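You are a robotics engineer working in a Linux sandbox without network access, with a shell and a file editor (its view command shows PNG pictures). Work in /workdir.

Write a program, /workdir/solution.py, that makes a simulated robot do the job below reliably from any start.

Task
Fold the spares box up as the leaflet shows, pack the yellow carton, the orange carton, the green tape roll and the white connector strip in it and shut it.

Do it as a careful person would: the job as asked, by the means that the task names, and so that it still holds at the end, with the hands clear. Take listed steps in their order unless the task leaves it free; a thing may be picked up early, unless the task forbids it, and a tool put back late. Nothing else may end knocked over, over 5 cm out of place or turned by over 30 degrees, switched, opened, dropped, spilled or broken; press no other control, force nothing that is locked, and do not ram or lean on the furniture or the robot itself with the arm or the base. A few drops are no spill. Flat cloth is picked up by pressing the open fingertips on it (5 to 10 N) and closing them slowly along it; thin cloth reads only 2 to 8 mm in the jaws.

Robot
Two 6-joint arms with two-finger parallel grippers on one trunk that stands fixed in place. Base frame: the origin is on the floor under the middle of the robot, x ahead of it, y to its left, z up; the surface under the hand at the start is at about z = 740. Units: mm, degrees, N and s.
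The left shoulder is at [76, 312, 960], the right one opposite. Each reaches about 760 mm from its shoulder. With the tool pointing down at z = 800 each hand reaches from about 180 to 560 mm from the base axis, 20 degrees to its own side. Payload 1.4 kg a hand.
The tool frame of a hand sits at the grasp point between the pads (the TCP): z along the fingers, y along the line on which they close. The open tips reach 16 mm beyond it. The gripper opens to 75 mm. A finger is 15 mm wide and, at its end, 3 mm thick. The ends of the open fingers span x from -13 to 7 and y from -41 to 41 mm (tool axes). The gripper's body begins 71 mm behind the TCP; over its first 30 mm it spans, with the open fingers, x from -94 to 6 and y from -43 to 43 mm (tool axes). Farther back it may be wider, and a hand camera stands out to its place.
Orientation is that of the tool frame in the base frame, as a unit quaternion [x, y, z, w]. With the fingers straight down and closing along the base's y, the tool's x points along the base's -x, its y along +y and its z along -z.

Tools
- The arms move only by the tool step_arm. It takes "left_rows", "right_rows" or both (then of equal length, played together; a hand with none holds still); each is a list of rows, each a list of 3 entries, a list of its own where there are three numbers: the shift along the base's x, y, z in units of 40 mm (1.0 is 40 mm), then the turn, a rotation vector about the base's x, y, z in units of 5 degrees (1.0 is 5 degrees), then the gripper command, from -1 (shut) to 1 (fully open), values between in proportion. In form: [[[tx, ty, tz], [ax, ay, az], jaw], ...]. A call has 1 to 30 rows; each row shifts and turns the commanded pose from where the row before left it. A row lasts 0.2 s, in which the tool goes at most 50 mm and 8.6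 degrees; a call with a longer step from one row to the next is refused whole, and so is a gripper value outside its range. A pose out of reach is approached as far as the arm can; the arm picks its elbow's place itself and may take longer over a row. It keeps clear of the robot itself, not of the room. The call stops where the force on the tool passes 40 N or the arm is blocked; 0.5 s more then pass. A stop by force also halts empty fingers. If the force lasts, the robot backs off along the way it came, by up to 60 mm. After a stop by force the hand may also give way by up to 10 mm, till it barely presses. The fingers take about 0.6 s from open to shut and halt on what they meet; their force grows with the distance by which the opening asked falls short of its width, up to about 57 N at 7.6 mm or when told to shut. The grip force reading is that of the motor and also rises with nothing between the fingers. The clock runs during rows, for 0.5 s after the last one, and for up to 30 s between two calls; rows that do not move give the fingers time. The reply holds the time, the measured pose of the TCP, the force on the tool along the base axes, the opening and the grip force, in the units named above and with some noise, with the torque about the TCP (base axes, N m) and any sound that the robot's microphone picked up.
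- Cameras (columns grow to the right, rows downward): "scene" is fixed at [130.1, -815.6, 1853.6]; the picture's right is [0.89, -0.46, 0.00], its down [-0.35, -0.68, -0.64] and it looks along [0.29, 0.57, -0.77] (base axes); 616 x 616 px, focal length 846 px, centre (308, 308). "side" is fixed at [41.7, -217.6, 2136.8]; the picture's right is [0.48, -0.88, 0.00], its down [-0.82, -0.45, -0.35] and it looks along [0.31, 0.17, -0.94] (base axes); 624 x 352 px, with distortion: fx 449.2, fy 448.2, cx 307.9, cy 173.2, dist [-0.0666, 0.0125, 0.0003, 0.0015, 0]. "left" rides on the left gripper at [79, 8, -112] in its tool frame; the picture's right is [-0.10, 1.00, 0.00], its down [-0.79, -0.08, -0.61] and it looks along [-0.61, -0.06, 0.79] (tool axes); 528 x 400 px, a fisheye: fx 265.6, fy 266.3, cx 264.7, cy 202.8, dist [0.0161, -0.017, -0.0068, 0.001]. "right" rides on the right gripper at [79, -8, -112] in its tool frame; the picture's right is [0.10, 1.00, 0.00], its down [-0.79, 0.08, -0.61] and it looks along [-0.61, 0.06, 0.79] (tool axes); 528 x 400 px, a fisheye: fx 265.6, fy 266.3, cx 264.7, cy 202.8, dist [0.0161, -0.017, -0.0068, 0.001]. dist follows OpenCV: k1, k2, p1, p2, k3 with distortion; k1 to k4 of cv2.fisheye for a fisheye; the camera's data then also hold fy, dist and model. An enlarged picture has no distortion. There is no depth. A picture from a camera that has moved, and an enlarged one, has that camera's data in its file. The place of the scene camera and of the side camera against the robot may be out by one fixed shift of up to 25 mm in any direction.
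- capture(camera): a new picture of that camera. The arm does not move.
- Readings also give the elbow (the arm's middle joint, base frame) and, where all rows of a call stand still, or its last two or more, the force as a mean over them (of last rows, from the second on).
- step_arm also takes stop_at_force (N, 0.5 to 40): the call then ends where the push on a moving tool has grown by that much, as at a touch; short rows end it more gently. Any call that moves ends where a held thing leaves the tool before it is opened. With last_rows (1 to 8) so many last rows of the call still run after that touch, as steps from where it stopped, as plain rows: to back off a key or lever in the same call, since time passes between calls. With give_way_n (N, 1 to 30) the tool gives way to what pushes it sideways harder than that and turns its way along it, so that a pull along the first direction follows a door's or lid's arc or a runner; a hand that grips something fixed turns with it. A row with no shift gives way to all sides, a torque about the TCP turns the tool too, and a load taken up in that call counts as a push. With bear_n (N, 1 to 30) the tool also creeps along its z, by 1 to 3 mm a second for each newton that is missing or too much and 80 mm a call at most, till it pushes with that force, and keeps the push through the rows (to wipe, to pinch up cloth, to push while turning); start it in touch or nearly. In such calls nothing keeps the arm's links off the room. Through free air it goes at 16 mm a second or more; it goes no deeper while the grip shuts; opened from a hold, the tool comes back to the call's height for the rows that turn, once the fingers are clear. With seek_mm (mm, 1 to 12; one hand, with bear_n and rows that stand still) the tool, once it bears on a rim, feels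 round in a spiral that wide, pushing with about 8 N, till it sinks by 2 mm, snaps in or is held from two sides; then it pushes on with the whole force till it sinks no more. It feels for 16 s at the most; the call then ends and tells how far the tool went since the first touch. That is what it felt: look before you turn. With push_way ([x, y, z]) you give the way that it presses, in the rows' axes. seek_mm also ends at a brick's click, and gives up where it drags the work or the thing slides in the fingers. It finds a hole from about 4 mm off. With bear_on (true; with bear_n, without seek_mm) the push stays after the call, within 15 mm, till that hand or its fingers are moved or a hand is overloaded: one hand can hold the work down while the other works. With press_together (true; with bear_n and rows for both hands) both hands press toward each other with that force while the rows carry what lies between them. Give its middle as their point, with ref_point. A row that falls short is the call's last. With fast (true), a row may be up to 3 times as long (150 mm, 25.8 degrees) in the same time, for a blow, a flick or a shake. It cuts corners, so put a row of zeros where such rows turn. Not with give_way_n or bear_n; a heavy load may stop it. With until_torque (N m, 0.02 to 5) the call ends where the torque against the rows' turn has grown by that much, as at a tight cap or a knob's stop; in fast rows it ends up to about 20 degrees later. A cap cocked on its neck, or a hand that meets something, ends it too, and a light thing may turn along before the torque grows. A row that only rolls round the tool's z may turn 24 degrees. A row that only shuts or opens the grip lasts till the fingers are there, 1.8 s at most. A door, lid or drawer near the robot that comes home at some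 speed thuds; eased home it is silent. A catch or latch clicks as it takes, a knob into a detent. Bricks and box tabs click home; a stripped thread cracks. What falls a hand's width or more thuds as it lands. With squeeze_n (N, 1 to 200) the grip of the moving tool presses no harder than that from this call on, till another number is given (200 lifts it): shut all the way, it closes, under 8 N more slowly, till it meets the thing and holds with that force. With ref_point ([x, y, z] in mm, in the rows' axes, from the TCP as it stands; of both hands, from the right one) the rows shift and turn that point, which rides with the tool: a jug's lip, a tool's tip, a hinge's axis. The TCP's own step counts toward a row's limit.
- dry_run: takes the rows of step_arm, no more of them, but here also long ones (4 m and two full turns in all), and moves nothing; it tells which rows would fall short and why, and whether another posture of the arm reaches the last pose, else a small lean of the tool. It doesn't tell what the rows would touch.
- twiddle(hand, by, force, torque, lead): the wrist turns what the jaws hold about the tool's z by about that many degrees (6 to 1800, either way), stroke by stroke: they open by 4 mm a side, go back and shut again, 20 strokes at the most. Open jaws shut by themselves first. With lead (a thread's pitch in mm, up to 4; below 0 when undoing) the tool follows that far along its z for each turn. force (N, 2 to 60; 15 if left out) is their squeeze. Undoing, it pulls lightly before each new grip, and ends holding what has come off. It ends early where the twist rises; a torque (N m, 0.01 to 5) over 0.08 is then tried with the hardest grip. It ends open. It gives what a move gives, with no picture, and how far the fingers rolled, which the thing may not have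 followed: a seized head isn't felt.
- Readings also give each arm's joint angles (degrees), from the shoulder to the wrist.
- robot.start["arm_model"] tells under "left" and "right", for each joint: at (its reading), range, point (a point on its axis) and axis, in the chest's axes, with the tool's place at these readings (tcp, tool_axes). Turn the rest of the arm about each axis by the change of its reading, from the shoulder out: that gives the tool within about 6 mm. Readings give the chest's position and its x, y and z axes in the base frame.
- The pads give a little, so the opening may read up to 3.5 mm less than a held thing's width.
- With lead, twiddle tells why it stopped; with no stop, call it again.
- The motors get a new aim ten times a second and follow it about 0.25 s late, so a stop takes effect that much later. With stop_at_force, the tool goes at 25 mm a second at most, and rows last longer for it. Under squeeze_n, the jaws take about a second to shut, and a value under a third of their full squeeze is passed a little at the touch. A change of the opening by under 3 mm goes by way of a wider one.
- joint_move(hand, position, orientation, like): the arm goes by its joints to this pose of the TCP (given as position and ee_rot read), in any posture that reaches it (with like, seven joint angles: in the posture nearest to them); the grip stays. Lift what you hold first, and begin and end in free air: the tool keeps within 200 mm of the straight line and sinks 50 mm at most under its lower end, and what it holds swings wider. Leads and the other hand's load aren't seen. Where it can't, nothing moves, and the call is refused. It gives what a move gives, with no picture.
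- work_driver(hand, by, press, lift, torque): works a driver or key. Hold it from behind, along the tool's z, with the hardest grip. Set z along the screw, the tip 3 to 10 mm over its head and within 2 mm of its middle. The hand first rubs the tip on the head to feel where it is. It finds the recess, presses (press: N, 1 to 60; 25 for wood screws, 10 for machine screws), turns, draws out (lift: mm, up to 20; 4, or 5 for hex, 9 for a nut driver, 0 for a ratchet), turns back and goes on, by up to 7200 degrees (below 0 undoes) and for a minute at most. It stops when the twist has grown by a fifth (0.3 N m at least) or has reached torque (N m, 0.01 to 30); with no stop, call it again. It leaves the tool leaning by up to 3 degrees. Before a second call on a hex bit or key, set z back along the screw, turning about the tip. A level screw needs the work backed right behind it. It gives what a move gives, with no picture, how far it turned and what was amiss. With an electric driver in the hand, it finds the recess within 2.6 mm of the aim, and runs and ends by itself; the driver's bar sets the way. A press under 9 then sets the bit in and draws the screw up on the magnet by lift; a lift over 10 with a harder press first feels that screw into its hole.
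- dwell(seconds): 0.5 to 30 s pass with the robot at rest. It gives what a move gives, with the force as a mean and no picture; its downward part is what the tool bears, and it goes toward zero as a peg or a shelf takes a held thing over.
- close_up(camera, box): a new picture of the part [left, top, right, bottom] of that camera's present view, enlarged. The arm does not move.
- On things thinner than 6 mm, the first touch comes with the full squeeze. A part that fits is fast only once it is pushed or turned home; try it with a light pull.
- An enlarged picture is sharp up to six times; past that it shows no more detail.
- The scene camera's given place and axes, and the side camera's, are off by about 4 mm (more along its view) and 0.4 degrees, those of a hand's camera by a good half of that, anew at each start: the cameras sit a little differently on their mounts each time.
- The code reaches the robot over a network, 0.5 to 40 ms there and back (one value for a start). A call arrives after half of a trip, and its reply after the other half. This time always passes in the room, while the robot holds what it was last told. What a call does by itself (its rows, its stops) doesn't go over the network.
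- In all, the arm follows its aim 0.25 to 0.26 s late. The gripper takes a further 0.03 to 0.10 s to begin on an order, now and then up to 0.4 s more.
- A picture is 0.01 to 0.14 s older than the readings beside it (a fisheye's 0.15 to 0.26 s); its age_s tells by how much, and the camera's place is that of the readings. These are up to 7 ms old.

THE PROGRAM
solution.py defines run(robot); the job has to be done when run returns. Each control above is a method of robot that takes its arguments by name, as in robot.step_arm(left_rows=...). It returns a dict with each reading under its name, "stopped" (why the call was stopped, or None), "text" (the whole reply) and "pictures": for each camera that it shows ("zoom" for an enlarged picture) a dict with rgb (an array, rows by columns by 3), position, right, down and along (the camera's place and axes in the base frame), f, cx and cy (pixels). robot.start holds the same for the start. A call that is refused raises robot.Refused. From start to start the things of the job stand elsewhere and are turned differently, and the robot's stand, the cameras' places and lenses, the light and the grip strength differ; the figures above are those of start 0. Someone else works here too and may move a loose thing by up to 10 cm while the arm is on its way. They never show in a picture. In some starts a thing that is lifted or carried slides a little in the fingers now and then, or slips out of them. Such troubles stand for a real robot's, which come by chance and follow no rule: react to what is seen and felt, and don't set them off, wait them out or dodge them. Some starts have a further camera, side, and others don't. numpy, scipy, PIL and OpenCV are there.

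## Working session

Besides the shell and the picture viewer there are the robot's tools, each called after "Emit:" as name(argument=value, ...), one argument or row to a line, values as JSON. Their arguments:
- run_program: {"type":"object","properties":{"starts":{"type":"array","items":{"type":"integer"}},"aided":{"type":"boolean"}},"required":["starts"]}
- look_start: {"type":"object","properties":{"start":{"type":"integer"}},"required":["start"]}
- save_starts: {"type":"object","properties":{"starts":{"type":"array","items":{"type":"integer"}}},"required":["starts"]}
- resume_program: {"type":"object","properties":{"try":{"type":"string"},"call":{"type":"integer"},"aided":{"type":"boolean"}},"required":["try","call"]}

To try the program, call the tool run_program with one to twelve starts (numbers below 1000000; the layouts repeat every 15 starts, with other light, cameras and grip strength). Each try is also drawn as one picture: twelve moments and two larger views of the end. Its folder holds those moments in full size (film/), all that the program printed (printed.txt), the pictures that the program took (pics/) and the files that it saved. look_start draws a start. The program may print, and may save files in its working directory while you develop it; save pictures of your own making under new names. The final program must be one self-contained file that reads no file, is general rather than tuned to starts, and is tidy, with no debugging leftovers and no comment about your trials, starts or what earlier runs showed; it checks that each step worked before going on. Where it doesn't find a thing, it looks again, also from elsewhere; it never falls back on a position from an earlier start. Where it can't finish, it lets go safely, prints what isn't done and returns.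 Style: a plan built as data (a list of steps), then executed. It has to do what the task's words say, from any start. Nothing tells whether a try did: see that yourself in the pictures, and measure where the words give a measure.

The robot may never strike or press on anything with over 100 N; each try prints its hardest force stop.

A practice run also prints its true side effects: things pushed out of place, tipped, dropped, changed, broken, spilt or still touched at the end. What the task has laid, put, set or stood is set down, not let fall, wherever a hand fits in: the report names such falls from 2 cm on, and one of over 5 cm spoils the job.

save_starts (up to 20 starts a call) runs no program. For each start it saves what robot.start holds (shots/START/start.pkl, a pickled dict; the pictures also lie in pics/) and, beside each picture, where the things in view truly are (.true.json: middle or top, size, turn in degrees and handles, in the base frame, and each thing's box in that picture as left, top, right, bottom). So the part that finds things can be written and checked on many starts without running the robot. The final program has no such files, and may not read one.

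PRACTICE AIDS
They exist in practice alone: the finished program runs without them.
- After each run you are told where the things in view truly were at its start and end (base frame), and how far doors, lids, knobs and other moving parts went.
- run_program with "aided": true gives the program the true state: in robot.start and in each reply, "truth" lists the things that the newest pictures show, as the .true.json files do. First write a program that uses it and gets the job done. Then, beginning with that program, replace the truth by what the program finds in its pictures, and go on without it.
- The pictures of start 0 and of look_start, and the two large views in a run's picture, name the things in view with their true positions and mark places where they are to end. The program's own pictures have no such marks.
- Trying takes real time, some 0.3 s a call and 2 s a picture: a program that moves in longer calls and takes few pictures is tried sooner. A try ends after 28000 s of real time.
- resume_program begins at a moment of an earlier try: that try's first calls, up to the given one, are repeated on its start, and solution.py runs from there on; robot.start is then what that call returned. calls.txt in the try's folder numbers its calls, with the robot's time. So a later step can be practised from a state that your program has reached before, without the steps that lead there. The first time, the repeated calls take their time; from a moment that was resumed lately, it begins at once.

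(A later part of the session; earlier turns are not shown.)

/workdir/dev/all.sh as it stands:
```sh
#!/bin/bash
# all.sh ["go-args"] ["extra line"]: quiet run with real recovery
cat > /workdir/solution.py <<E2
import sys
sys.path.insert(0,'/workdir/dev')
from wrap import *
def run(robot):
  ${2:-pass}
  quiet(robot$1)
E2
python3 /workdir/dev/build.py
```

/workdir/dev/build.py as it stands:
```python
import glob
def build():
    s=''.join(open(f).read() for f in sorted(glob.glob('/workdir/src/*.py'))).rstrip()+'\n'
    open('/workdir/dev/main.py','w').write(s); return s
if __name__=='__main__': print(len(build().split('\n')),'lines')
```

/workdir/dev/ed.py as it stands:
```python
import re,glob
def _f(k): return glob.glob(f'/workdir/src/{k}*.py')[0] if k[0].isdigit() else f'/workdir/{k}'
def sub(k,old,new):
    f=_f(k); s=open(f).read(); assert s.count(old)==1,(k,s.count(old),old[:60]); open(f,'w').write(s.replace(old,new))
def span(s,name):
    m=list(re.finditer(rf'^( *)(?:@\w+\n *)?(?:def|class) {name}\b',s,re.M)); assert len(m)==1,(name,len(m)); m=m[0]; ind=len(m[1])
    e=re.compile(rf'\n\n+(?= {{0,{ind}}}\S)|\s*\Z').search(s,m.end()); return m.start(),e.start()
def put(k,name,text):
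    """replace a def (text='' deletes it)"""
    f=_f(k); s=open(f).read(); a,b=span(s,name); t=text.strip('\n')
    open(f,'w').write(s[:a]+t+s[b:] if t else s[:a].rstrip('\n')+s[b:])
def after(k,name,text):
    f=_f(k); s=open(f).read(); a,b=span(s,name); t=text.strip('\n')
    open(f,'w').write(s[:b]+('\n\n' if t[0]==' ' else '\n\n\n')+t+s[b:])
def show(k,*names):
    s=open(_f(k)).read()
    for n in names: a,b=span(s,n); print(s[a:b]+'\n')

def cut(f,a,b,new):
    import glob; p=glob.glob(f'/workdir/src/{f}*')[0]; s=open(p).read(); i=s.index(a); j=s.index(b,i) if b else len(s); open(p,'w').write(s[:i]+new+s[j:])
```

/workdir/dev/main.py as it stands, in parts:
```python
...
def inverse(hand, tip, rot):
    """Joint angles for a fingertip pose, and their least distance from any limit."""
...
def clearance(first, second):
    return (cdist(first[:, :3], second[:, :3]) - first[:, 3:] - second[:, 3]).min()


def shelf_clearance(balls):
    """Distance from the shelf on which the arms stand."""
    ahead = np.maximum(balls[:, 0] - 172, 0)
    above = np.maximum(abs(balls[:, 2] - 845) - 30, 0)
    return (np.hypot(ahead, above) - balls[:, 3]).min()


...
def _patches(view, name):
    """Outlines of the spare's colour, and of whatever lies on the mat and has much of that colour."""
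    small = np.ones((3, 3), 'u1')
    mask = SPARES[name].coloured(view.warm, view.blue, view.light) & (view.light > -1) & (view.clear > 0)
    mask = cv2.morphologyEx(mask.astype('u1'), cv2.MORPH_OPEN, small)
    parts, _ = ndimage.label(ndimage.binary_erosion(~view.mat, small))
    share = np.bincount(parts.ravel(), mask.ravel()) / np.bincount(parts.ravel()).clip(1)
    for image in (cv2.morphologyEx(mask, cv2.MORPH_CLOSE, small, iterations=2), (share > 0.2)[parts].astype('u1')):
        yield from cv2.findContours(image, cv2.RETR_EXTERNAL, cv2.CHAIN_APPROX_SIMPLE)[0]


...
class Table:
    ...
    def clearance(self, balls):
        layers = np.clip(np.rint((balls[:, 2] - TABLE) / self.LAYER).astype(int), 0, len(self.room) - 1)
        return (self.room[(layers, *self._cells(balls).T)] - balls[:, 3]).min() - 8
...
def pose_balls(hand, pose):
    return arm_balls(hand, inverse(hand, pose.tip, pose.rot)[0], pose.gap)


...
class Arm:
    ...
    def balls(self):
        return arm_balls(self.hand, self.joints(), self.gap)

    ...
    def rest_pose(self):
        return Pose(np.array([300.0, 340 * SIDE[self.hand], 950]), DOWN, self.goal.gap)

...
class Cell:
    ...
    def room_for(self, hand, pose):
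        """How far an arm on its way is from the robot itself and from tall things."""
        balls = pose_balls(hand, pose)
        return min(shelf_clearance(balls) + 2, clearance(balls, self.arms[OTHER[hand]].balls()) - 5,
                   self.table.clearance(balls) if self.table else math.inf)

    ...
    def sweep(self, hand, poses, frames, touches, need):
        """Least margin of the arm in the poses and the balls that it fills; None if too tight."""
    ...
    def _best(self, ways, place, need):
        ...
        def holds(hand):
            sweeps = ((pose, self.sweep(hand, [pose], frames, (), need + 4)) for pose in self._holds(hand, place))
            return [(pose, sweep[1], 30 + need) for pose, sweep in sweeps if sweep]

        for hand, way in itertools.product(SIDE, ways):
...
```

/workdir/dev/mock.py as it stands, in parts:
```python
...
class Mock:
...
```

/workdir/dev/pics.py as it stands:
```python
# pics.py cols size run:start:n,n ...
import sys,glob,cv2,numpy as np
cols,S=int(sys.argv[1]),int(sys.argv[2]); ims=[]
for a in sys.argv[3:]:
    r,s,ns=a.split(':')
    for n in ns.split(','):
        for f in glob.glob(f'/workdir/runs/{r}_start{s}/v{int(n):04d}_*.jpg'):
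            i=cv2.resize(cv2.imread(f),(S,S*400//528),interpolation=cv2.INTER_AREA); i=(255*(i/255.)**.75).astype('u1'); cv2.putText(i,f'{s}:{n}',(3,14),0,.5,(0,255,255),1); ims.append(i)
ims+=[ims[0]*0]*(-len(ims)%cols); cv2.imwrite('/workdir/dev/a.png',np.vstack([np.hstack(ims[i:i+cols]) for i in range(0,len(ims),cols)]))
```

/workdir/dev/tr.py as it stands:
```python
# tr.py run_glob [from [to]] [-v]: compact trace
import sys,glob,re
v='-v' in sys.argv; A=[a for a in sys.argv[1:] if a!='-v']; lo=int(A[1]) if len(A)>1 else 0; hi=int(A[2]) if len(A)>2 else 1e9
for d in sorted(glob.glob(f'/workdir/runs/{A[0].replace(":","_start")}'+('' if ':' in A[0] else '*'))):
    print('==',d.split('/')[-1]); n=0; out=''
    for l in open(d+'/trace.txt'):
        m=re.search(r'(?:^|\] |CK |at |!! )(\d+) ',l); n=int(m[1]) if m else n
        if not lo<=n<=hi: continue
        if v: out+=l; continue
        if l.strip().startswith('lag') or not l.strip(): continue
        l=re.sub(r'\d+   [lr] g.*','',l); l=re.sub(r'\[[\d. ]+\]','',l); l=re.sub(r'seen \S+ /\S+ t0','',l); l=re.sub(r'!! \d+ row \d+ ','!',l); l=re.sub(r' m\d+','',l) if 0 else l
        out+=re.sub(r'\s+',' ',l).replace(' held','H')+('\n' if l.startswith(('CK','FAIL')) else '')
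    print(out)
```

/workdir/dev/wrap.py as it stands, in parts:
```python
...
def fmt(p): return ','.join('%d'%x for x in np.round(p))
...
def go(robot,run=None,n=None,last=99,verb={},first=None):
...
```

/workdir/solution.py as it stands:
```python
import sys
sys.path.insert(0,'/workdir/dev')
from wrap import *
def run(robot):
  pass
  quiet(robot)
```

View /workdir/dev/a.png

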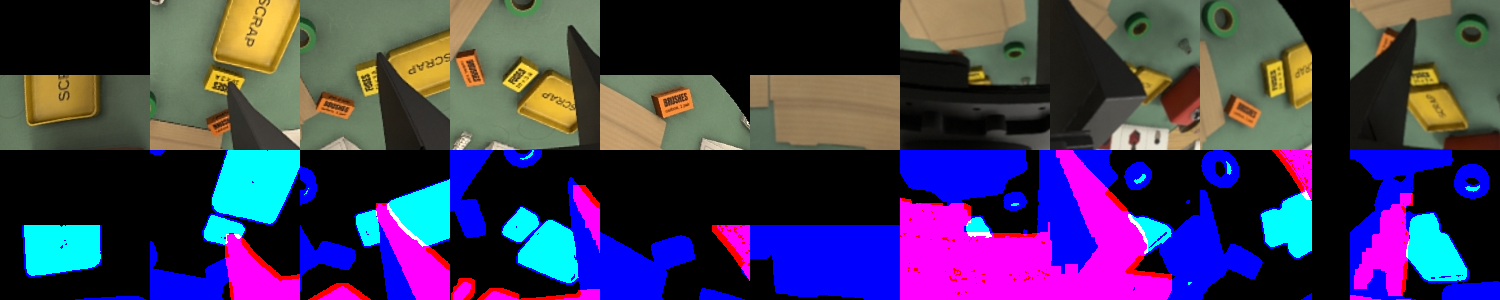

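```bash
cd /workdir/dev; export OMP_NUM_THREADS=1 OPENBLAS_NUM_THREADS=1; python3 - <<'EOF'
from ed import *
sub('45',"""    for image in (cv2.morphologyEx(mask, cv2.MORPH_CLOSE, small, iterations=2), (share > 0.2)[parts].astype('u1')):
""","""    closed = cv2.morphologyEx(mask, cv2.MORPH_CLOSE, small, iterations=2)
    for image in (mask, closed, (share > 0.2)[parts].astype('u1')):
""")
EOF
cat > mockall.sh <<'EOF'
#!/bin/bash
# mockall.sh "layouts A" "layouts B"
export OMP_NUM_THREADS=1 OPENBLAS_NUM_THREADS=1; cd /workdir/dev; python3 build.py
python3 mock.py $(for i in $1; do echo p$i; done) > /tmp/m1.txt 2>&1 & sleep 1; python3 mock.py $(for i in $2; do echo p$i; done) > /tmp/m2.txt 2>&1; wait
cat /tmp/m1.txt /tmp/m2.txt | sed -E 's/\[[lr] [a-z]+ m-?[0-9]+( held)?\] /./g; s/ -> box [-0-9,]+//g; s/ m[0-9]+\]/]/g; s/ [0-4]s\|/|/g; s/ pick//g; s/ s0\]/]/g' | cut -c1-700
EOF
chmod +x mockall.sh; rm /tmp/mock/s2.pkl; ./mockall.sh "2 3 4 10" "5 6 7"
```

```text
2109 lines
L2 474,-231,-4 |0 5s| ...[r slide 454,-230,-3] ...|1| ....|2| .|3| .|4| .|5| .|6| [r slide 434,-230,4] ....[r slide 434,-260,12] ...|7| ..|8| [r green t0 l24] [l yello t90 l0] -> table 315,70,300 [r yello t180 l0] [l orang t0 l34] -> table 315,70,240 [r orang t180 l12] [l white t0 l46 s16] -> table 315,70,240 [r white t180 l0] |9| [r slide 414,-200,-11] .|10 10s| .|11| |12| END
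L3 496,-94,149 |0 5s| ...
FAILED at 28 no clear way for the right hand
END
L4 506,-162,167 |0| ...[r slide 465,-162,167] ...|1| ..[r slide 405,-162,175] .[r slide 425,-192,183] [r slide 445,-222,207] .|2 7s| .|3| [l orang t180 l12] -> table 350,350,90 [r slide 425,-42,215] .|4 10s| [r slide 405,47,175] .|5| .|6| ..[l slide 405,47,191] ...|7| ..|8| [l yello t270 l12] [l orang t0 l0] [l green t180 l24] [l slide 405,47,183] [r white t0 l46] -> table 385,210,30 [l white t0 l12] |9| .|10| .|11| |12| END
L10 406,-264,-1 |0| ......|1| ....|2| .|3| .|4| .|5| .|6| [r slide 405,-263,-9] ...[r slide 385,-293,-1] ...|7| ..|8| [r white t0 l24] [r yello t90 l34] [r green t60 l12] [r orang t0 l34] |9| [r slide 345,-233,-17] .|10 8s| .|11| |12| END
L5 469,-289,-7 |0 5s| ...[r slide 449,-289,-7] ...|1| ....|2| .|3| .|4| .|5| .|6| ...[r slide 449,-289,8] ...|7| ..|8| [r green t210 l0] [l yello t0 l0] -> table 350,70,0 [r yello t90 l12] [l white t0 l24] -> table 350,70,0 [r white t0 l12] [l orang t270 l34] -> table 350,70,0 [r orang t0 l12] |9| [r slide 389,-199,-7] .|10 18s| .|11| |12| END
L6 518,-147,34 |0| ...[r slide 437,-207,18] ...|1| ....|2| .|3| [r slide 417,-207,10] .|4| .|5| .|6| [r slide 417,-177,10] ...[r slide 517,-147,18] ...|7| ..|8| [l green t150 l34] [l orang t180 l34] [l white t270 l24] -> table 385,210,0 [r white t90 l34] [r slide 497,-147,18] [l yello t180 l24] -> table 385,210,60 [r yello t0 l34] |9| [r slide 477,-117,10] .|10| [r slide 457,-117,2] .|11| |12| END
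L7 490,-251,-21 |0| ......|1| ...[r slide 430,-251,-13] .|2| .|3| .|4| .|5| .|6| [r slide 430,-311,-13] ...[r slide 430,-311,2] ...|7| ..|8| [r green t0 l24] [l white t180 l34] -> table 385,35,60 [r white t0 l12] [l yello t180 l24] -> table 385,35,60 [r yello t90 l0] [l orang t180 l0] -> table 385,35,90 [r orang t0 l12] |9| [r slide 430,-191,-13] .|10 9s| [r slide 430,-191,-5] .|11| |12| END
```

```bash
cd /workdir/dev; export OMP_NUM_THREADS=1 OPENBLAS_NUM_THREADS=1; python3 - <<'EOF'
import mock,traceback
from mock import *
import main
mock.ST=3
def rec(c):
    traceback.print_exc(limit=-6); tb=sys.exc_info()[2]
    while tb.tb_next: tb=tb.tb_next
    f=tb.tb_frame.f_locals; a=f['self']
    print(f['need'],f['height'],c.holder)
    for e in f['ends']: print(e.tip,inverse(a.hand,e.tip,e.rot),c.room_for(a.hand,e))
    for s in f['path']:
        b=pose_balls(a.hand,s); print(fmt(s.tip),fmt([shelf_clearance(b),clearance(b,c.arms['left'].balls()),c.table.clearance(b)]),end=' | ')
    raise StopIteration
main.recover=rec
go(Mock(3))
EOF
```

```text
496,-94,149 |0 0s| [r rs m91] [r rs m366] [r rs m446 held] -8.876210809785803 85.6818282938998 left
[ 300. -340.  950.] (array([ -8. ,   3.3, 104.4,  72.3,  90. ,  -8. ]), np.float64(15.684702680279912)) -5.876210809785803
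[358.  -62.7 825.7] (array([ 39.2,  28. , 100.7,  46.2, 104.1,  69.9]), np.float64(41.77711911661041)) 43.78944045669461
300,-340,950 145,24,201 | 312,-324,942 151,18,201 | 322,-307,934 157,18,201 | 332,-289,925 163,23,201 | 341,-270,916 166,24,201 | 349,-249,907 158,11,201 | 355,-228,897 150,-2,199 | 360,-206,887 142,-6,194 | 364,-183,877 133,-10,196 | 366,-159,867 123,-7,201 | 366,-135,857 113,9,201 | 365,-111,847 102,21,201 | 363,-87,836 90,36,201 | 358,-63,826 77,49,201 | Traceback (most recent call last):
  File "/workdir/dev/main.py", line 1414, in perform
    if choice is None or self._carry_out(choice):
                         ~~~~~~~~~~~~~~~^^^^^^^^
  File "/workdir/dev/wrap.py", line 92, in co
    print('[%s %s m%.0f%s]'%(ch.hand[0],short(next(iter(ch.way.folds))) if goal is None else 'slide %d,%d,%d'%tuple(goal),ch.way.merit,' held' if ch.hold else ''),end=' '); r=_co(s,ch,goal); MOCK or ckpt(s,None); return r
                                                                                                                                                                               ~~~^^^^^^^^^^^
  File "/workdir/dev/main.py", line 1389, in _carry_out
    if not self.approach(choice):
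           ~~~~~~~~~~~~~^^^^^^^^
  File "/workdir/dev/main.py", line 1360, in approach
    user.travel(placed(pose, place))
    ~~~~~~~~~~~^^^^^^^^^^^^^^^^^^^^^
  File "/workdir/dev/main.py", line 1008, in travel
    path = self.route(pose, max(height, self.cell.safe_height()))
  File "/workdir/dev/main.py", line 1005, in route
    raise Failed(f'no clear way for the {self.hand} hand')
main.Failed: no clear way for the right hand
```

```bash
cd /workdir/dev; export OMP_NUM_THREADS=1 OPENBLAS_NUM_THREADS=1; python3 - <<'EOF'
from ed import *
sub('60',"""            return [(pose, sweep[1], 30 + need) for pose, sweep in sweeps if sweep]
""","""            waiting = pose_balls(OTHER[hand], self.arms[OTHER[hand]].rest_pose())
            return [(pose, sweep[1], 30 + need) for pose, sweep in sweeps if sweep and clearance(sweep[1], waiting) > 15]
""")
EOF
./mockall.sh "3 4 13 11" "1 8 9 6 7" | sed 's/|8|.*|9|/ /'
```

```text
2110 lines
L3 496,-94,149 |0| ...[r slide 456,-124,148] ...|1| .[r slide 456,-124,156] .[r slide 436,-124,164] .[r slide 396,-154,164] .|2| ..|3| [r slide 356,-64,180] .|4| [l slide 376,25,172] .|5| .|6| ..[r slide 376,25,188] ...|7| ..  .|10| .|11| |12| END
L4 506,-162,167 |0| ...[r slide 465,-162,167] ...|1| ..[r slide 405,-162,175] .[r slide 425,-192,183] [r slide 445,-222,207] .|2 7s| .|3| [l orang t180 l12] -> table 350,350,90 [r slide 425,-42,215] .|4 10s| [r slide 405,47,175] .|5| .|6| ..[l slide 405,47,191] ...|7| ..  .|10| .|11| |12| END
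L13 412,-58,-159 |0| ...[r slide 391,-58,-167] ...|1| ...[l slide 411,-58,-175] .|2| ..|3| [r slide 391,-58,-167] .|4| [r slide 391,1,-199] .|5| [l slide 371,1,-191] .|6| ..[l slide 391,1,-175] ...|7| ..  .|10| .|11| |12| END
L11 436,-387,-20 |0| ......|1| ...[r slide 395,-387,-4] .|2| .|3| [r slide 375,-387,-12] .|4| .|5| .|6| ......|7| ..  [r slide 355,-237,-20] .|10 24s| .|11| |12| END
L1 449,-326,18 |0| ......|1| ...[r slide 388,-296,2] .|2| .|3| .|4| .|5| .|6| .......|7| ..  [r slide 368,-176,-5] .|10 15s| .|11| |12| END
L8 457,-311,-15 |0| ......|1| ....|2| .|3| .|4| .|5| .|6| [r slide 437,-310,-6] ...[r slide 437,-310,1] ...|7| ..  [r slide 377,-220,-14] .|10 20s| .|11| |12| END
L9 428,-272,-21 |0| ......|1| ...[r slide 367,-271,-28] .|2| .|3| [r slide 387,-271,-20] .|4| .|5| .|6| [r slide 367,-271,-28] ...[r slide 367,-331,-12] ...|7| ..  [r slide 347,-241,-20] .|10 10s| .|11| |12| END
L6 518,-147,34 |0| ...[r slide 437,-207,18] ...|1| ....|2| .|3| [r slide 417,-207,10] .|4| .|5| .|6| [r slide 417,-177,10] ...[r slide 517,-147,18] ...|7| ..  [r slide 477,-117,10] .|10| [r slide 457,-117,2] .|11| |12| END
L7 490,-251,-21 |0| ......|1| ...[r slide 430,-251,-13] .|2| .|3| .|4| .|5| .|6| [r slide 430,-311,-13] ...[r slide 430,-311,2] ...|7| ..  [r slide 430,-191,-13] .|10 10s| [r slide 430,-191,-5] .|11| |12| END
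```

```bash
cd /workdir/dev; ./all.sh
```

```text
2110 lines
```

Emit:
run_program(
  starts=[39,41,34,33,30,32],
  aided=true,
)

```text
start 39: the program ran to its end; ended at 1687 s after 714 calls; force stops 0; side effects: none; picture: runs/116_start39/film.png
truly, at the start (base frame, mm): spares box middle [418.0, -276.0, 741.0], turned -22.0 degrees; yellow carton middle [521.0, 165.0, 749.0], turned -141.0 degrees; spares box inside top [418.0, -274.0, 743.0], turned -22.0 degrees; orange carton middle [353.0, 222.0, 749.0], turned -65.0 degrees; green tape roll middle [304.0, -20.0, 749.0], turned 19.0 degrees; white connector strip middle [407.0, 74.0, 748.0], turned -154.0 degrees; brass thumb nut middle [305.0, 465.0, 747.0], turned -90.0 degrees; rusty burr middle [305.0, 375.0, 755.0], turned -90.0 degrees; spares box left back ear middle [354.0, -137.0, 741.0], turned to 0.0 degrees (shut 90.0, open 0.0); spares box left side middle [315.0, -235.0, 741.0], turned to 0.0 degrees (shut 90.0, open 0.0); ring burr middle [305.0, 540.0, 752.0], turned -90.0 degrees; coffee grinder middle [445.0, 465.0, 808.0], turned -90.0 degrees; spares box back wall middle [457.0, -177.0, 741.0], turned to -0.0 degrees (shut 90.0, open 0.0); new burr middle [350.0, 305.0, 755.0], turned -90.0 degrees; spares box left lid wing middle [402.0, -44.0, 741.0], turned to 0.0 degrees (shut 90.0, open 0.0); spares box left front ear middle [276.0, -335.0, 741.0], turned to -0.0 degrees (shut 90.0, open 0.0)
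truly, at the end (base frame, mm): spares box middle [347.0, -151.0, 741.0], turned -9.0 degrees; yellow carton middle [387.0, -117.0, 752.0], turned -7.0 degrees; spares box inside top [347.0, -149.0, 743.0], turned -9.0 degrees; orange carton middle [302.0, -177.0, 752.0], turned 171.0 degrees; green tape roll middle [314.0, -102.0, 752.0], turned 165.0 degrees; white connector strip middle [371.0, -197.0, 751.0], turned 173.0 degrees; rusty burr middle [305.0, 375.0, 755.0], turned -90.0 degrees; spares box wall top middle [335.0, -229.0, 790.0], turned to 88.3 degrees (shut 90.0, open 0.0); new burr middle [349.0, 307.0, 755.0], turned -91.0 degrees; spares box front wall middle [335.0, -232.0, 766.0], turned to 89.4 degrees (shut 90.0, open 0.0); spares box left front ear middle [279.0, -220.0, 766.0], turned to 89.6 degrees (shut 90.0, open 0.0); spares box inner wall middle [336.0, -225.0, 766.0], turned to 90.8 degrees (shut 90.0, open 0.0); spares box lid flap middle [337.0, -220.0, 763.0], turned to 84.8 degrees (shut 90.0, open 0.0); brass thumb nut middle [305.0, 465.0, 747.0], turned -90.0 degrees; coffee grinder middle [445.0, 465.0, 808.0], turned -90.0 degrees; spares box lid middle [348.0, -144.0, 786.0], turned to 94.9 degrees (shut 90.0, open 0.0)
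truly, parts that move: spares box left back ear turns from 90 (shut) to 0 (open) degrees: 0 at the start, -1.4 to 154.2 on the way, 89.5 at the end; spares box left side turns from 90 (shut) to 0 (open) degrees: 0 at the start, 0 to 132.9 on the way, 89.7 at the end; spares box back wall turns from 90 (shut) to 0 (open) degrees: -0 at the start, -1.6 to 90.8 on the way, 87.6 at the end; spares box left lid wing turns from 90 (shut) to 0 (open) degrees: 0 at the start, 0 to 165.2 on the way, 95.6 at the end; spares box left front ear turns from 90 (shut) to 0 (open) degrees: -0 at the start, -0 to 139.6 on the way, 89.6 at the end; spares box lid turns from 90 (shut) to 0 (open) degrees: 0 at the start, -0.9 to 94.9 on the way, 94.9 at the end; spares box front wall turns from 90 (shut) to 0 (open) degrees: -0 at the start, -0.3 to 90.5 on the way, 89.4 at the end; spares box wall top turns from 90 (shut) to 0 (open) degrees: -0 at the start, -2.3 to 88.5 on the way, 88.3 at the end
['CK 714 step 12']

start 41: the program ran to its end; ended at 1992 s after 798 calls; force stops 0; side effects: none; picture: runs/116_start41/film.png
truly, at the start (base frame, mm): spares box middle [438.0, -382.0, 741.0], turned -20.0 degrees; yellow carton middle [374.0, 71.0, 749.0], turned -5.0 degrees; spares box inside top [438.0, -381.0, 743.0], turned -20.0 degrees; orange carton middle [445.0, -9.0, 749.0], turned 34.0 degrees; green tape roll middle [524.0, 92.0, 749.0], turned -65.0 degrees; white connector strip middle [615.0, 41.0, 748.0], turned -178.0 degrees; brass thumb nut middle [305.0, 415.0, 747.0], turned -90.0 degrees; ring burr middle [305.0, 490.0, 752.0], turned -90.0 degrees; spares box left back ear middle [370.0, -246.0, 741.0], turned to 0.0 degrees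 (shut 90.0, open 0.0); rusty burr middle [305.0, 325.0, 755.0], turned -90.0 degrees; coffee grinder middle [445.0, 415.0, 808.0], turned -90.0 degrees; spares box left lid wing middle [414.0, -151.0, 741.0], turned to 0.0 degrees (shut 90.0, open 0.0); spares box left side middle [334.0, -345.0, 741.0], turned to 0.0 degrees (shut 90.0, open 0.0); new burr middle [350.0, 255.0, 755.0], turned -90.0 degrees; spares box back wall middle [474.0, -283.0, 741.0], turned to -0.0 degrees (shut 90.0, open 0.0); spares box lid middle [508.0, -188.0, 741.0], turned to 0.0 degrees (shut 90.0, open 0.0)
truly, at the end (base frame, mm): spares box middle [341.0, -163.0, 741.0], turned -10.0 degrees; yellow carton middle [370.0, -213.0, 752.0], turned -10.0 degrees; spares box inside top [341.0, -161.0, 743.0], turned -10.0 degrees; orange carton middle [295.0, -186.0, 752.0], turned -10.0 degrees; green tape roll middle [315.0, -115.0, 752.0], turned -41.0 degrees; white connector strip middle [376.0, -125.0, 751.0], turned -11.0 degrees; spares box wall top middle [327.0, -240.0, 789.0], turned to 92.4 degrees (shut 90.0, open 0.0); rusty burr middle [305.0, 325.0, 755.0], turned -90.0 degrees; spares box front wall middle [326.0, -244.0, 766.0], turned to 89.4 degrees (shut 90.0, open 0.0); spares box inner wall middle [328.0, -237.0, 766.0], turned to 86.8 degrees (shut 90.0, open 0.0); spares box left front ear middle [270.0, -230.0, 766.0], turned to 89.6 degrees (shut 90.0, open 0.0); spares box lid flap middle [328.0, -232.0, 763.0], turned to 84.8 degrees (shut 90.0, open 0.0); brass thumb nut middle [305.0, 415.0, 747.0], turned -90.0 degrees; spares box right front ear middle [383.0, -250.0, 765.0], turned to 89.6 degrees (shut 90.0, open 0.0); new burr middle [350.0,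 255.0, 755.0], turned -90.0 degrees; coffee grinder middle [445.0, 415.0, 808.0], turned -90.0 degrees
truly, parts that move: spares box left back ear turns from 90 (shut) to 0 (open) degrees: 0 at the start, -2.9 to 152.4 on the way, 89.4 at the end; spares box left lid wing turns from 90 (shut) to 0 (open) degrees: 0 at the start, 0 to 165.4 on the way, 96.8 at the end; spares box left side turns from 90 (shut) to 0 (open) degrees: 0 at the start, 0 to 136.5 on the way, 89.7 at the end; spares box back wall turns from 90 (shut) to 0 (open) degrees: -0 at the start, -1.6 to 90.8 on the way, 87.5 at the end; spares box lid turns from 90 (shut) to 0 (open) degrees: 0 at the start, -0.6 to 95 on the way, 94.9 at the end; spares box left front ear turns from 90 (shut) to 0 (open) degrees: -0 at the start, -2.8 to 139.9 on the way, 89.6 at the end; spares box front wall turns from 90 (shut) to 0 (open) degrees: -0 at the start, -0.2 to 91.1 on the way, 89.4 at the end; spares box wall top turns from 90 (shut) to 0 (open) degrees: -0 at the start, -1.4 to 94.8 on the way, 92.4 at the end
['CK 798 step 12']
FAILED at 186 the left side does not stay folded

start 34: the program ran to its end; ended at 2127 s after 920 calls; force stops 8, the hardest at 40 N; side effects: none; picture: runs/116_start34/film.png
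truly, at the start (base frame, mm): spares box middle [515.0, -170.0, 741.0], turned 167.0 degrees; yellow carton middle [491.0, 222.0, 749.0], turned 39.0 degrees; spares box inside top [515.0, -172.0, 743.0], turned 167.0 degrees; orange carton middle [463.0, 66.0, 749.0], turned -63.0 degrees; green tape roll middle [603.0, 177.0, 749.0], turned 12.0 degrees; white connector strip middle [623.0, 52.0, 748.0], turned 62.0 degrees; brass thumb nut middle [405.0, 515.0, 747.0], turned -90.0 degrees; ring burr middle [405.0, 590.0, 752.0], turned -90.0 degrees; rusty burr middle [405.0, 425.0, 755.0], turned -90.0 degrees; spares box right side middle [408.0, -145.0, 741.0], turned to 0.0 degrees (shut 90.0, open 0.0); spares box right back ear middle [384.0, -247.0, 741.0], turned to 0.0 degrees (shut 90.0, open 0.0); spares box right front ear middle [433.0, -40.0, 741.0], turned to -0.0 degrees (shut 90.0, open 0.0); coffee grinder middle [545.0, 515.0, 808.0], turned -90.0 degrees; new burr middle [450.0, 355.0, 755.0], turned -90.0 degrees; spares box back wall middle [491.0, -273.0, 741.0], turned to -0.0 degrees (shut 90.0, open 0.0); spares box right lid wing middle [369.0, -351.0, 741.0], turned to 0.0 degrees (shut 90.0, open 0.0)
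truly, at the end (base frame, mm): spares box middle [470.0, 26.0, 741.0], turned -178.0 degrees; yellow carton middle [431.0, 64.0, 752.0], turned 4.0 degrees; spares box inside top [470.0, 24.0, 743.0], turned -178.0 degrees; orange carton middle [501.0, 57.0, 752.0], turned -177.0 degrees; green tape roll middle [432.0, -21.0, 752.0], turned -100.0 degrees; white connector strip middle [492.0, -9.0, 751.0], turned 61.0 degrees; rusty burr middle [405.0, 425.0, 755.0], turned -90.0 degrees; new burr middle [450.0, 355.0, 755.0], turned -90.0 degrees; brass thumb nut middle [405.0, 515.0, 747.0], turned -90.0 degrees; spares box right front ear middle [409.0, 102.0, 766.0], turned to 89.6 degrees (shut 90.0, open 0.0); spares box wall top middle [467.0, 105.0, 790.0], turned to 88.6 degrees (shut 90.0, open 0.0); spares box front wall middle [467.0, 108.0, 766.0], turned to 89.4 degrees (shut 90.0, open 0.0); spares box inner wall middle [467.0, 101.0, 766.0], turned to 90.6 degrees (shut 90.0, open 0.0); coffee grinder middle [545.0, 515.0, 808.0], turned -90.0 degrees; ring burr middle [405.0, 590.0, 752.0], turned -90.0 degrees; spares box lid flap middle [467.0, 96.0, 763.0], turned to 84.8 degrees (shut 90.0, open 0.0)
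truly, parts that move: spares box right side turns from 90 (shut) to 0 (open) degrees: 0 at the start, 0 to 141 on the way, 90 at the end; spares box right back ear turns from 90 (shut) to 0 (open) degrees: 0 at the start, -10.4 to 153.1 on the way, 89.4 at the end; spares box right front ear turns from 90 (shut) to 0 (open) degrees: -0 at the start, -10.1 to 139.7 on the way, 89.6 at the end; spares box back wall turns from 90 (shut) to 0 (open) degrees: -0 at the start, -0.9 to 90.8 on the way, 87.6 at the end; spares box right lid wing turns from 90 (shut) to 0 (open) degrees: 0 at the start, 0 to 165.3 on the way, 97.2 at the end; spares box front wall turns from 90 (shut) to 0 (open) degrees: -0 at the start, -7.2 to 90.5 on the way, 89.4 at the end; spares box wall top turns from 90 (shut) to 0 (open) degrees: -0 at the start, -5.7 to 95.7 on the way, 88.6 at the end; spares box lid turns from 90 (shut) to 0 (open) degrees: 0 at the start, -1.3 to 94.9 on the way, 94.9 at the end
['CK 920 step 12']
FAILED at 729 the left hand met too much force

start 33: the program ran to its end; ended at 1559 s after 636 calls; force stops 0; side effects: none; picture: runs/116_start33/film.png
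truly, at the start (base frame, mm): spares box middle [499.0, -97.0, 741.0], turned 148.0 degrees; yellow carton middle [413.0, 240.0, 749.0], turned 50.0 degrees; spares box inside top [499.0, -98.0, 743.0], turned 148.0 degrees; orange carton middle [531.0, 209.0, 749.0], turned 5.0 degrees; green tape roll middle [404.0, 168.0, 749.0], turned -93.0 degrees; white connector strip middle [597.0, 140.0, 748.0], turned 124.0 degrees; spares box right back ear middle [350.0, -128.0, 741.0], turned to 0.0 degrees (shut 90.0, open 0.0); spares box right side middle [405.0, -39.0, 741.0], turned to 0.0 degrees (shut 90.0, open 0.0); spares box right front ear middle [462.0, 53.0, 741.0], turned to -0.0 degrees (shut 90.0, open 0.0); spares box right lid wing middle [304.0, -222.0, 741.0], turned to 0.0 degrees (shut 90.0, open 0.0); spares box back wall middle [444.0, -187.0, 741.0], turned to -0.0 degrees (shut 90.0, open 0.0); new burr middle [400.0, 405.0, 755.0], turned -90.0 degrees; spares box lid middle [391.0, -272.0, 741.0], turned to 0.0 degrees (shut 90.0, open 0.0); spares box front wall middle [555.0, -7.0, 741.0], turned to -0.0 degrees (shut 90.0, open 0.0); spares box wall top middle [569.0, 17.0, 741.0], turned to -0.0 degrees (shut 90.0, open 0.0); spares box inner wall middle [583.0, 40.0, 741.0], turned to 0.0 degrees (shut 90.0, open 0.0)
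truly, at the end (base frame, mm): spares box middle [406.0, 60.0, 741.0], turned -176.0 degrees; yellow carton middle [368.0, 89.0, 752.0], turned -87.0 degrees; spares box inside top [406.0, 58.0, 743.0], turned -176.0 degrees; orange carton middle [439.0, 94.0, 752.0], turned 5.0 degrees; green tape roll middle [369.0, 15.0, 752.0], turned -154.0 degrees; white connector strip middle [451.0, 16.0, 751.0], turned -178.0 degrees; new burr middle [400.0, 405.0, 755.0], turned -90.0 degrees; rusty burr middle [355.0, 475.0, 755.0], turned -90.0 degrees; spares box wall top middle [401.0, 138.0, 790.0], turned to 82.4 degrees (shut 90.0, open 0.0); spares box right front ear middle [344.0, 134.0, 765.0], turned to 89.6 degrees (shut 90.0, open 0.0); spares box front wall middle [400.0, 141.0, 766.0], turned to 89.5 degrees (shut 90.0, open 0.0); spares box inner wall middle [401.0, 134.0, 767.0], turned to 96.7 degrees (shut 90.0, open 0.0); spares box lid flap middle [401.0, 130.0, 763.0], turned to 84.8 degrees (shut 90.0, open 0.0); brass thumb nut middle [355.0, 565.0, 747.0], turned -90.0 degrees; spares box left front ear middle [458.0, 142.0, 766.0], turned to 89.6 degrees (shut 90.0, open 0.0); scrap tray middle [540.0, 400.0, 751.0], turned -90.0 degrees
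truly, parts that move: spares box right back ear turns from 90 (shut) to 0 (open) degrees: 0 at the start, -10.9 to 152.2 on the way, 89.5 at the end; spares box right side turns from 90 (shut) to 0 (open) degrees: 0 at the start, 0 to 141.3 on the way, 91 at the end; spares box right front ear turns from 90 (shut) to 0 (open) degrees: -0 at the start, -10.7 to 140.2 on the way, 89.6 at the end; spares box right lid wing turns from 90 (shut) to 0 (open) degrees: 0 at the start, 0 to 161 on the way, 92.7 at the end; spares box back wall turns from 90 (shut) to 0 (open) degrees: -0 at the start, -1.1 to 90.9 on the way, 87.5 at the end; spares box lid turns from 90 (shut) to 0 (open) degrees: 0 at the start, -0.2 to 95 on the way, 94.9 at the end; spares box front wall turns from 90 (shut) to 0 (open) degrees: -0 at the start, -6.4 to 90.5 on the way, 89.5 at the end; spares box wall top turns from 90 (shut) to 0 (open) degrees: -0 at the start, -2.3 to 86.1 on the way, 82.4 at the end
['CK 636 step 12']

start 30: the program ran to its end; ended at 2074 s after 919 calls; force stops 1, the hardest at 40 N; side effects: none; picture: runs/116_start30/film.png
truly, at the start (base frame, mm): spares box middle [489.0, -187.0, 741.0], turned 19.0 degrees; yellow carton middle [335.0, 202.0, 749.0], turned -115.0 degrees; spares box inside top [488.0, -185.0, 743.0], turned 19.0 degrees; orange carton middle [475.0, 176.0, 749.0], turned -90.0 degrees; green tape roll middle [645.0, 43.0, 749.0], turned 128.0 degrees; white connector strip middle [571.0, 167.0, 748.0], turned -160.0 degrees; spares box left back ear middle [350.0, -124.0, 741.0], turned to 0.0 degrees (shut 90.0, open 0.0); spares box left lid wing middle [325.0, -22.0, 741.0], turned to 0.0 degrees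 (shut 90.0, open 0.0); spares box lid flap middle [390.0, 99.0, 741.0], turned to 0.0 degrees (shut 90.0, open 0.0); new burr middle [400.0, 305.0, 755.0], turned -90.0 degrees; spares box left side middle [385.0, -223.0, 741.0], turned to 0.0 degrees (shut 90.0, open 0.0); spares box back wall middle [454.0, -87.0, 741.0], turned to -0.0 degrees (shut 90.0, open 0.0); spares box lid middle [421.0, 8.0, 741.0], turned to 0.0 degrees (shut 90.0, open 0.0); rusty burr middle [355.0, 375.0, 755.0], turned -90.0 degrees; spares box right lid wing middle [515.0, 44.0, 741.0], turned to 0.0 degrees (shut 90.0, open 0.0); scrap tray middle [540.0, 300.0, 751.0], turned -90.0 degrees
truly, at the end (base frame, mm): spares box middle [372.0, -404.0, 741.0], turned -4.0 degrees; yellow carton middle [328.0, -428.0, 752.0], turned 175.0 degrees; spares box inside top [372.0, -403.0, 743.0], turned -4.0 degrees; orange carton middle [390.0, -431.0, 752.0], turned 176.0 degrees; green tape roll middle [409.0, -378.0, 752.0], turned 55.0 degrees; white connector strip middle [323.0, -372.0, 751.0], turned 90.0 degrees; spares box left lid wing middle [295.0, -269.0, 856.0], turned to 80.1 degrees (shut 90.0, open 0.0); spares box lid flap middle [382.0, -241.0, 932.0], turned to 60.5 degrees (shut 90.0, open 0.0); spares box lid middle [381.0, -259.0, 846.0], turned to 20.5 degrees (shut 90.0, open 0.0); spares box right lid wing middle [457.0, -279.0, 856.0], turned to 102.8 degrees (shut 90.0, open 0.0); spares box left back ear middle [317.0, -323.0, 766.0], turned to 90.6 degrees (shut 90.0, open 0.0); spares box left side middle [285.0, -399.0, 766.0], turned to 89.6 degrees (shut 90.0, open 0.0); spares box back wall middle [378.0, -306.0, 759.0], turned to 46.1 degrees (shut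 90.0, open 0.0); rusty burr middle [355.0, 375.0, 755.0], turned -90.0 degrees; spares box wall top middle [367.0, -483.0, 789.0], turned to 92.8 degrees (shut 90.0, open 0.0); new burr middle [400.0, 305.0, 755.0], turned -90.0 degrees
truly, parts that move: spares box left back ear turns from 90 (shut) to 0 (open) degrees: 0 at the start, -14.2 to 151.8 on the way, 90.6 at the end; spares box left lid wing turns from 90 (shut) to 0 (open) degrees: 0 at the start, 0 to 141.4 on the way, 80.1 at the end; spares box lid flap turns from 90 (shut) to 0 (open) degrees: 0 at the start, 0 to 103.5 on the way, 60.5 at the end; spares box left side turns from 90 (shut) to 0 (open) degrees: 0 at the start, 0 to 142.8 on the way, 89.6 at the end; spares box back wall turns from 90 (shut) to 0 (open) degrees: -0 at the start, -2.8 to 91.3 on the way, 46.1 at the end; spares box lid turns from 90 (shut) to 0 (open) degrees: 0 at the start, -0.3 to 41.2 on the way, 20.5 at the end; spares box right lid wing turns from 90 (shut) to 0 (open) degrees: 0 at the start, -0.2 to 172 on the way, 102.8 at the end; spares box left front ear turns from 90 (shut) to 0 (open) degrees: -0 at the start, -13.9 to 140.4 on the way, 89.6 at the end
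['CK 647 step 10']
FAILED at 684 the box does not stand as it should
FAILED at 721 the box does not stand as it should
FAILED at 764 the box does not stand as it should
FAILED at 868 the box does not stand as it should
FAILED at 914 the box does not stand as it should
UNDONE 11 the box does not stand as it should

start 32: the program ran to its end; ended at 1726 s after 735 calls; force stops 2, the hardest at 40 N; side effects: none; picture: runs/116_start32/film.png
truly, at the start (base frame, mm): spares box middle [483.0, -224.0, 741.0], turned -3.0 degrees; yellow carton middle [523.0, 201.0, 749.0], turned 176.0 degrees; spares box inside top [483.0, -223.0, 743.0], turned -3.0 degrees; orange carton middle [554.0, 128.0, 749.0], turned 44.0 degrees; green tape roll middle [410.0, 133.0, 749.0], turned 123.0 degrees; white connector strip middle [742.0, 197.0, 748.0], turned 1.0 degrees; ring burr middle [355.0, 540.0, 752.0], turned -90.0 degrees; brass thumb nut middle [355.0, 465.0, 747.0], turned -90.0 degrees; spares box left back ear middle [377.0, -114.0, 741.0], turned to 0.0 degrees (shut 90.0, open 0.0); spares box left side middle [372.0, -219.0, 741.0], turned to 0.0 degrees (shut 90.0, open 0.0); coffee grinder middle [495.0, 465.0, 808.0], turned -90.0 degrees; spares box left lid wing middle [392.0, -10.0, 741.0], turned to 0.0 degrees (shut 90.0, open 0.0); rusty burr middle [355.0, 375.0, 755.0], turned -90.0 degrees; hopper lid middle [470.0, 625.0, 754.0], turned -90.0 degrees; spares box back wall middle [488.0, -119.0, 741.0], turned to -0.0 degrees (shut 90.0, open 0.0); spares box left front ear middle [368.0, -326.0, 741.0], turned to -0.0 degrees (shut 90.0, open 0.0)
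truly, at the end (base frame, mm): spares box middle [388.0, -139.0, 741.0], turned 14.0 degrees; yellow carton middle [363.0, -183.0, 752.0], turned -165.0 degrees; spares box inside top [388.0, -137.0, 743.0], turned 14.0 degrees; orange carton middle [342.0, -113.0, 752.0], turned -75.0 degrees; green tape roll middle [411.0, -96.0, 752.0], turned 129.0 degrees; white connector strip middle [426.0, -180.0, 751.0], turned -165.0 degrees; rusty burr middle [355.0, 375.0, 755.0], turned -90.0 degrees; spares box left front ear middle [352.0, -229.0, 765.0], turned to 89.6 degrees (shut 90.0, open 0.0); spares box wall top middle [407.0, -215.0, 790.0], turned to 88.5 degrees (shut 90.0, open 0.0); new burr middle [400.0, 305.0, 755.0], turned -90.0 degrees; spares box front wall middle [408.0, -218.0, 766.0], turned to 89.4 degrees (shut 90.0, open 0.0); spares box inner wall middle [406.0, -211.0, 766.0], turned to 90.6 degrees (shut 90.0, open 0.0); brass thumb nut middle [355.0, 465.0, 747.0], turned -90.0 degrees; spares box lid flap middle [405.0, -207.0, 768.0], turned to 86.3 degrees (shut 90.0, open 0.0); spares box left side middle [304.0, -160.0, 766.0], turned to 90.6 degrees (shut 90.0, open 0.0); spares box left lid wing middle [311.0, -154.0, 770.0], turned to 101.9 degrees (shut 90.0, open 0.0)
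truly, parts that move: spares box left back ear turns from 90 (shut) to 0 (open) degrees: 0 at the start, -1.4 to 154 on the way, 89.5 at the end; spares box left side turns from 90 (shut) to 0 (open) degrees: 0 at the start, 0 to 135.4 on the way, 90.6 at the end; spares box left lid wing turns from 90 (shut) to 0 (open) degrees: 0 at the start, 0 to 172 on the way, 101.9 at the end; spares box back wall turns from 90 (shut) to 0 (open) degrees: -0 at the start, -1.4 to 91 on the way, 87.5 at the end; spares box left front ear turns from 90 (shut) to 0 (open) degrees: -0 at the start, -1.4 to 139.9 on the way, 89.6 at the end; spares box lid turns from 90 (shut) to 0 (open) degrees: 0 at the start, -0.2 to 93.4 on the way, 93.4 at the end; spares box wall top turns from 90 (shut) to 0 (open) degrees: -0 at the start, -0.7 to 96.8 on the way, 88.5 at the end; spares box front wall turns from 90 (shut) to 0 (open) degrees: -0 at the start, -0.2 to 90.6 on the way, 89.4 at the end
['CK 735 step 12']
```

```bash
cd /workdir/dev; grep -A40 "step 9" ../runs/116_start30/trace.txt | cut -c1-520; echo; grep -A12 "step 5" ../runs/116_start33/trace.txt | cut -c1-700 | sed '/step 6/q'
```

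```text
CK 610 step 9
[r slide 440,-145,10 m16] 615   r g44/0N(-1,1,-2) | g2/57N(0,-1,-4) | g44/0N(2,0,0)
617 seen 444,-148,10 /445,-150,10 t0 l=0/? [174.5 218.6]
[l bw m45] 643   l g2/57N(0,1,-2) l-0 lf60 | g2/57N(2,-1,-3) l0 lf60 | g2/57N(0,3,2)F-2,1,4 l6 lf60 | g2/57N(-2,0,9)F-1,1,2 l15 lf60 | g30/0N(0,0,-4) l11 lf60 | g34/0N(-1,2,-7) l11 lf60
647 seen 442,-143,9 /441,-145,9 t0 bw=23/18 l=5/11 lf=61/60 [315.6 351.2]
CK 647 step 10
[l bw m27]    NOFIT 684 [ 27.5 135.9]
684   l g0/43N(-2,-3,-4) l11 lf60 | g0/43N(-4,0,3) l11 lf60 | g0/43N(-3,5,-3) bw38 l22 | g0/43N(0,-1,1)F0,-5,-1 bw90 l21 | g22/0N(-1,4,-4) bw45 l14 | g22/0N(-1,1,0)F1,-4,-1 bw90 l21 | g73/0N(1,15,-3)F1,-6,-2 bw91 l40 lf60 | g74/0N(-1,14,-6) bw91 l40 lf60

FAILED at 684 the box does not stand as it should
   NOFIT 689 [21.5 81.8]
   NOFIT 689 [ 24.  151.2]
   NOFIT 691 [26. 90.]
   NOFIT 691 [14.8 98.6]
691 seen 451,-195,7 /454,-199,6 t0 bw=42/46 l=23/19 lf=60/60 [240.9 273.5]
[l bw m27]    NOFIT 721 [ 21.7 133.8]
721   l g0/44N(1,-3,-4) l19 lf60 | g22/0N(0,0,3) bw46 l19 | g22/0N(3,0,3) bw46 l19 | g22/0N(3,0,1)F-1,-2,-1 bw90 l22 | g74/0N(4,11,0)F0,-6,-2 bw91 l41 lf60 T3 | g74/0N(5,11,-3) bw91 l40 lf60 T3

FAILED at 721 the box does not stand as it should
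   NOFIT 726 [19.5 77.2]
   NOFIT 726 [ 21.5 167.3]
   NOFIT 728 [ 33.5 101.3]
728 seen 461,-253,5 /461,-258,5 t0 bw=43/46 l=24/20 lf=60/60 [242.3 291.9]
[r slide 441,-253,-3 m16] 733   r g44/0N(-3,1,-3) | g2/57N(-2,-2,-3) | g44/0N(1,0,0)
735 seen 440,-259,-3 /444,-260,-4 t0 l=23/20 [235.1 260.3]
[l bw m27]    NOFIT 764 [ 20.  138.7]
764   l g0/44N(-4,-3,-3) l20 lf60 | g22/0N(-1,-1,4) bw45 l20 | g22/0N(3,2,3) bw46 l20 | g22/0N(3,0,2)F-1,-2,-2 bw90 l25 | g74/0N(6,11,5)F1,-6,-2 bw91 l41 lf60 T6 | g74/0N(7,12,2) bw91 l41 lf60 T5

FAILED at 764 the box does not stand as it should
   NOFIT 770 [22.5 86.5]
   NOFIT 770 [ 17.  164.1]
   NOFIT 772 [20.5 81.1]
   NOFIT 772 [ 19.5 110.6]
772 seen 439,-315,-5 /439,-321,-5 t0 bw=44/46 l=24/20 lf=60/60 [234.7 264.9]
[r slide 399,-285,-4 m16] 777   r g44/0N(-3,-2,-2) | g2/57N(-5,-2,-1) | g44/0N(2,0,3)
779 seen 394,-289,-5 /398,-291,-6 t0 l=23/20 [239.  280.6]
[l bw m27] 825   l g0/44N(0,-3,-2) l20 lf60 | g22/0N(4,0,5) bw45 l20 | g22/0N(5,2,4) bw46 l20 | g22/0N(2,-1,2)F-1,-2,-2 bw90 l25 | g74/0N(3,12,-3)F0,-5,-3 bw91 l41 lf60 | g74/0N(4,13,-4) bw91 l41 lf60 | g40/0N(0,4,-1) bw90 l32 lf60 | g40/0N(-2,-1,-1) bw90 l28 lf61 | g74/0N(5,1,5) bw64 l24 lf61 | g40/0N(1,1,0)F0,0,1 bw64 l24 | g52/0N(-4,4,-15) bw46 l20 | g22/0N(-1,4,-2) bw46 l20 | g22/0N(-7,4,-16) bw46 l20 | g52/0N(3,1,-6) bw46 l20 | g22/0N(-1,4,-2) bw46 l20 lf61
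   NOFIT 828 [27.  73.3]
   NOFIT 828 [  6.  115.6]
   NOFIT 828 [ 23.5 159.4]
   NOFIT 830 [21. 61.]

CK 318 step 5
[l fw m0 held]    !! 343  ['heard: click, click']
347   l g32/2N(-2,1,3)F-1,-1,-3 fw87 wt58 iw77 lfe89 rfe89 rs86 | g37/1N(-5,5,-1) fw88 wt58 iw94 lfe89 rfe89 rs87 | g14/38N(-5,-2,2) fw90 wt62 iw118 lfe90 rfe90 rs88 | g9/34N(-1,1,0) fw90 wt61 iw119 lfe90 rfe90 rs88 | g9/11N(-8,-1,-2) fw90 wt69 iw111 lfe90 rfe90 rs88 | g14/2N(-4,1,-1) fw89 wt86 iw93 lfe90 rfe90 rs89 | g41/0N(0,1,2) fw89 wt86 iw93 lfe90 rfe90 rs89
349 seen 365,43,181 /368,43,-180 t0 fw=97/89 wt=89/86 iw=102/93 lfe=90/90 rfe=86/90 ls=89/? rs=90/? [156.5 192.9]
CK 349 step 6
```

```bash
cd /workdir/dev; python3 pics.py 3 520 116:30:684,721,764,868,914; python3 tr.py 116:41 26 260 | cut -c1-600;  python3 tr.py 116:34 600 800 | cut -c1-700
```

```text
== 116_start41
26 survey 436,-385,-20 /438,-382,-20 t0 l=0/? {'y': '373,69,176', 'o': '442,-15,33', 'g': '521,85,199', 'w': '614,37,2'} CK 26 step 0 
[r rs m163] 45 rs=29/30 [r rs m250] 63 rs=58/61 [r rs m446H] 80 rs=85/85 [r ls m120] 102 ls=21/21 [r ls m356] 117 ls=10/10 [r ls m361] 131 ls=12/10 [r ls m360] 144 ls=11/10 [r ls m361] !(right): theH thing left the tool  160 ls=17/17 [r ls m298] 171 ls=51/51 [r ls m412H] 186 ls=76/76 FAILED at 186 the left side does not stay folded 
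193 ls=76/76 [r slide 486,-380,1 m20] 200 l=0/? [r ls m434H] 214 ls=81/81 CK 214 step 1 
[r lbe m-15H] 224 lbe=88/91 [r slide 474,-365,0 m20] 234 l=0/? [r lfe m-41H] 246 lfe=80/83 [r slide 434,-396,-15 m20] 256 l=0/? 
== 116_start34
[r rlw m368] !(right): theH thing left the tool  612 rlw=18/20 [r rlw m307] 625 rlw=51/51 [r rlw m414H] 639 rlw=76/? [r rlw m456H] 650 rlw=101/? CK 650 step 7 
[r lf m116] 670 lf=19/22 [r lf m327] 682 lf=59/60 CK 682 step 8 
[l pick yello t270 l0 s0] 692 True gap 51.4 0,0,0 / 511,206,43 z809 t0 -> box 36,-38,180 700 475,80,369 / 486,75,9 z752 t0 [l pick orang t0 l24 s0] 712 True gap 28.9 0,0,0 / 366,339,-91 z814 t0 -> box -36,-28,180 720 540,80,370 / 556,74,-171 z752 t0 [l pick green t240 l0 s0] !(left): force 40 N  !(left): force 40 N  !(left): force 40 N  !(left): force 40 N  !(left): force 40 N  !(left): force 40 N FAILED at 729 the left hand met too much force 
736 lf=59/? [l pick green t0 l34 s0] 739 False gap 75.0 0,0,0 / 608,174,12 z749 t0 NOFIT 744 [l pick green t30 l34 s0] 753 False gap 67.0 0,0,0 / 614,165,8 z749 t0 NOFIT 758 [l pick green t300 l34 s0] 761 False gap 74.9 0,0,0 / 614,165,8 z749 t0 NOFIT 766 [l pick green t180 l24 s0] 775 True gap 48.1 0,0,0 / 614,165,9 z809 t1 -> box 36,46,270 783 475,-6,461 / 485,-13,-92 z752 t0 [l slide 462,15,190 m16] 793 l=0/? [l pick white t270 l34 s0] 795 False gap 74.8 623,64,85 / 636,53,81 z748 t0 [r slide 445,18,192 m20] 
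```

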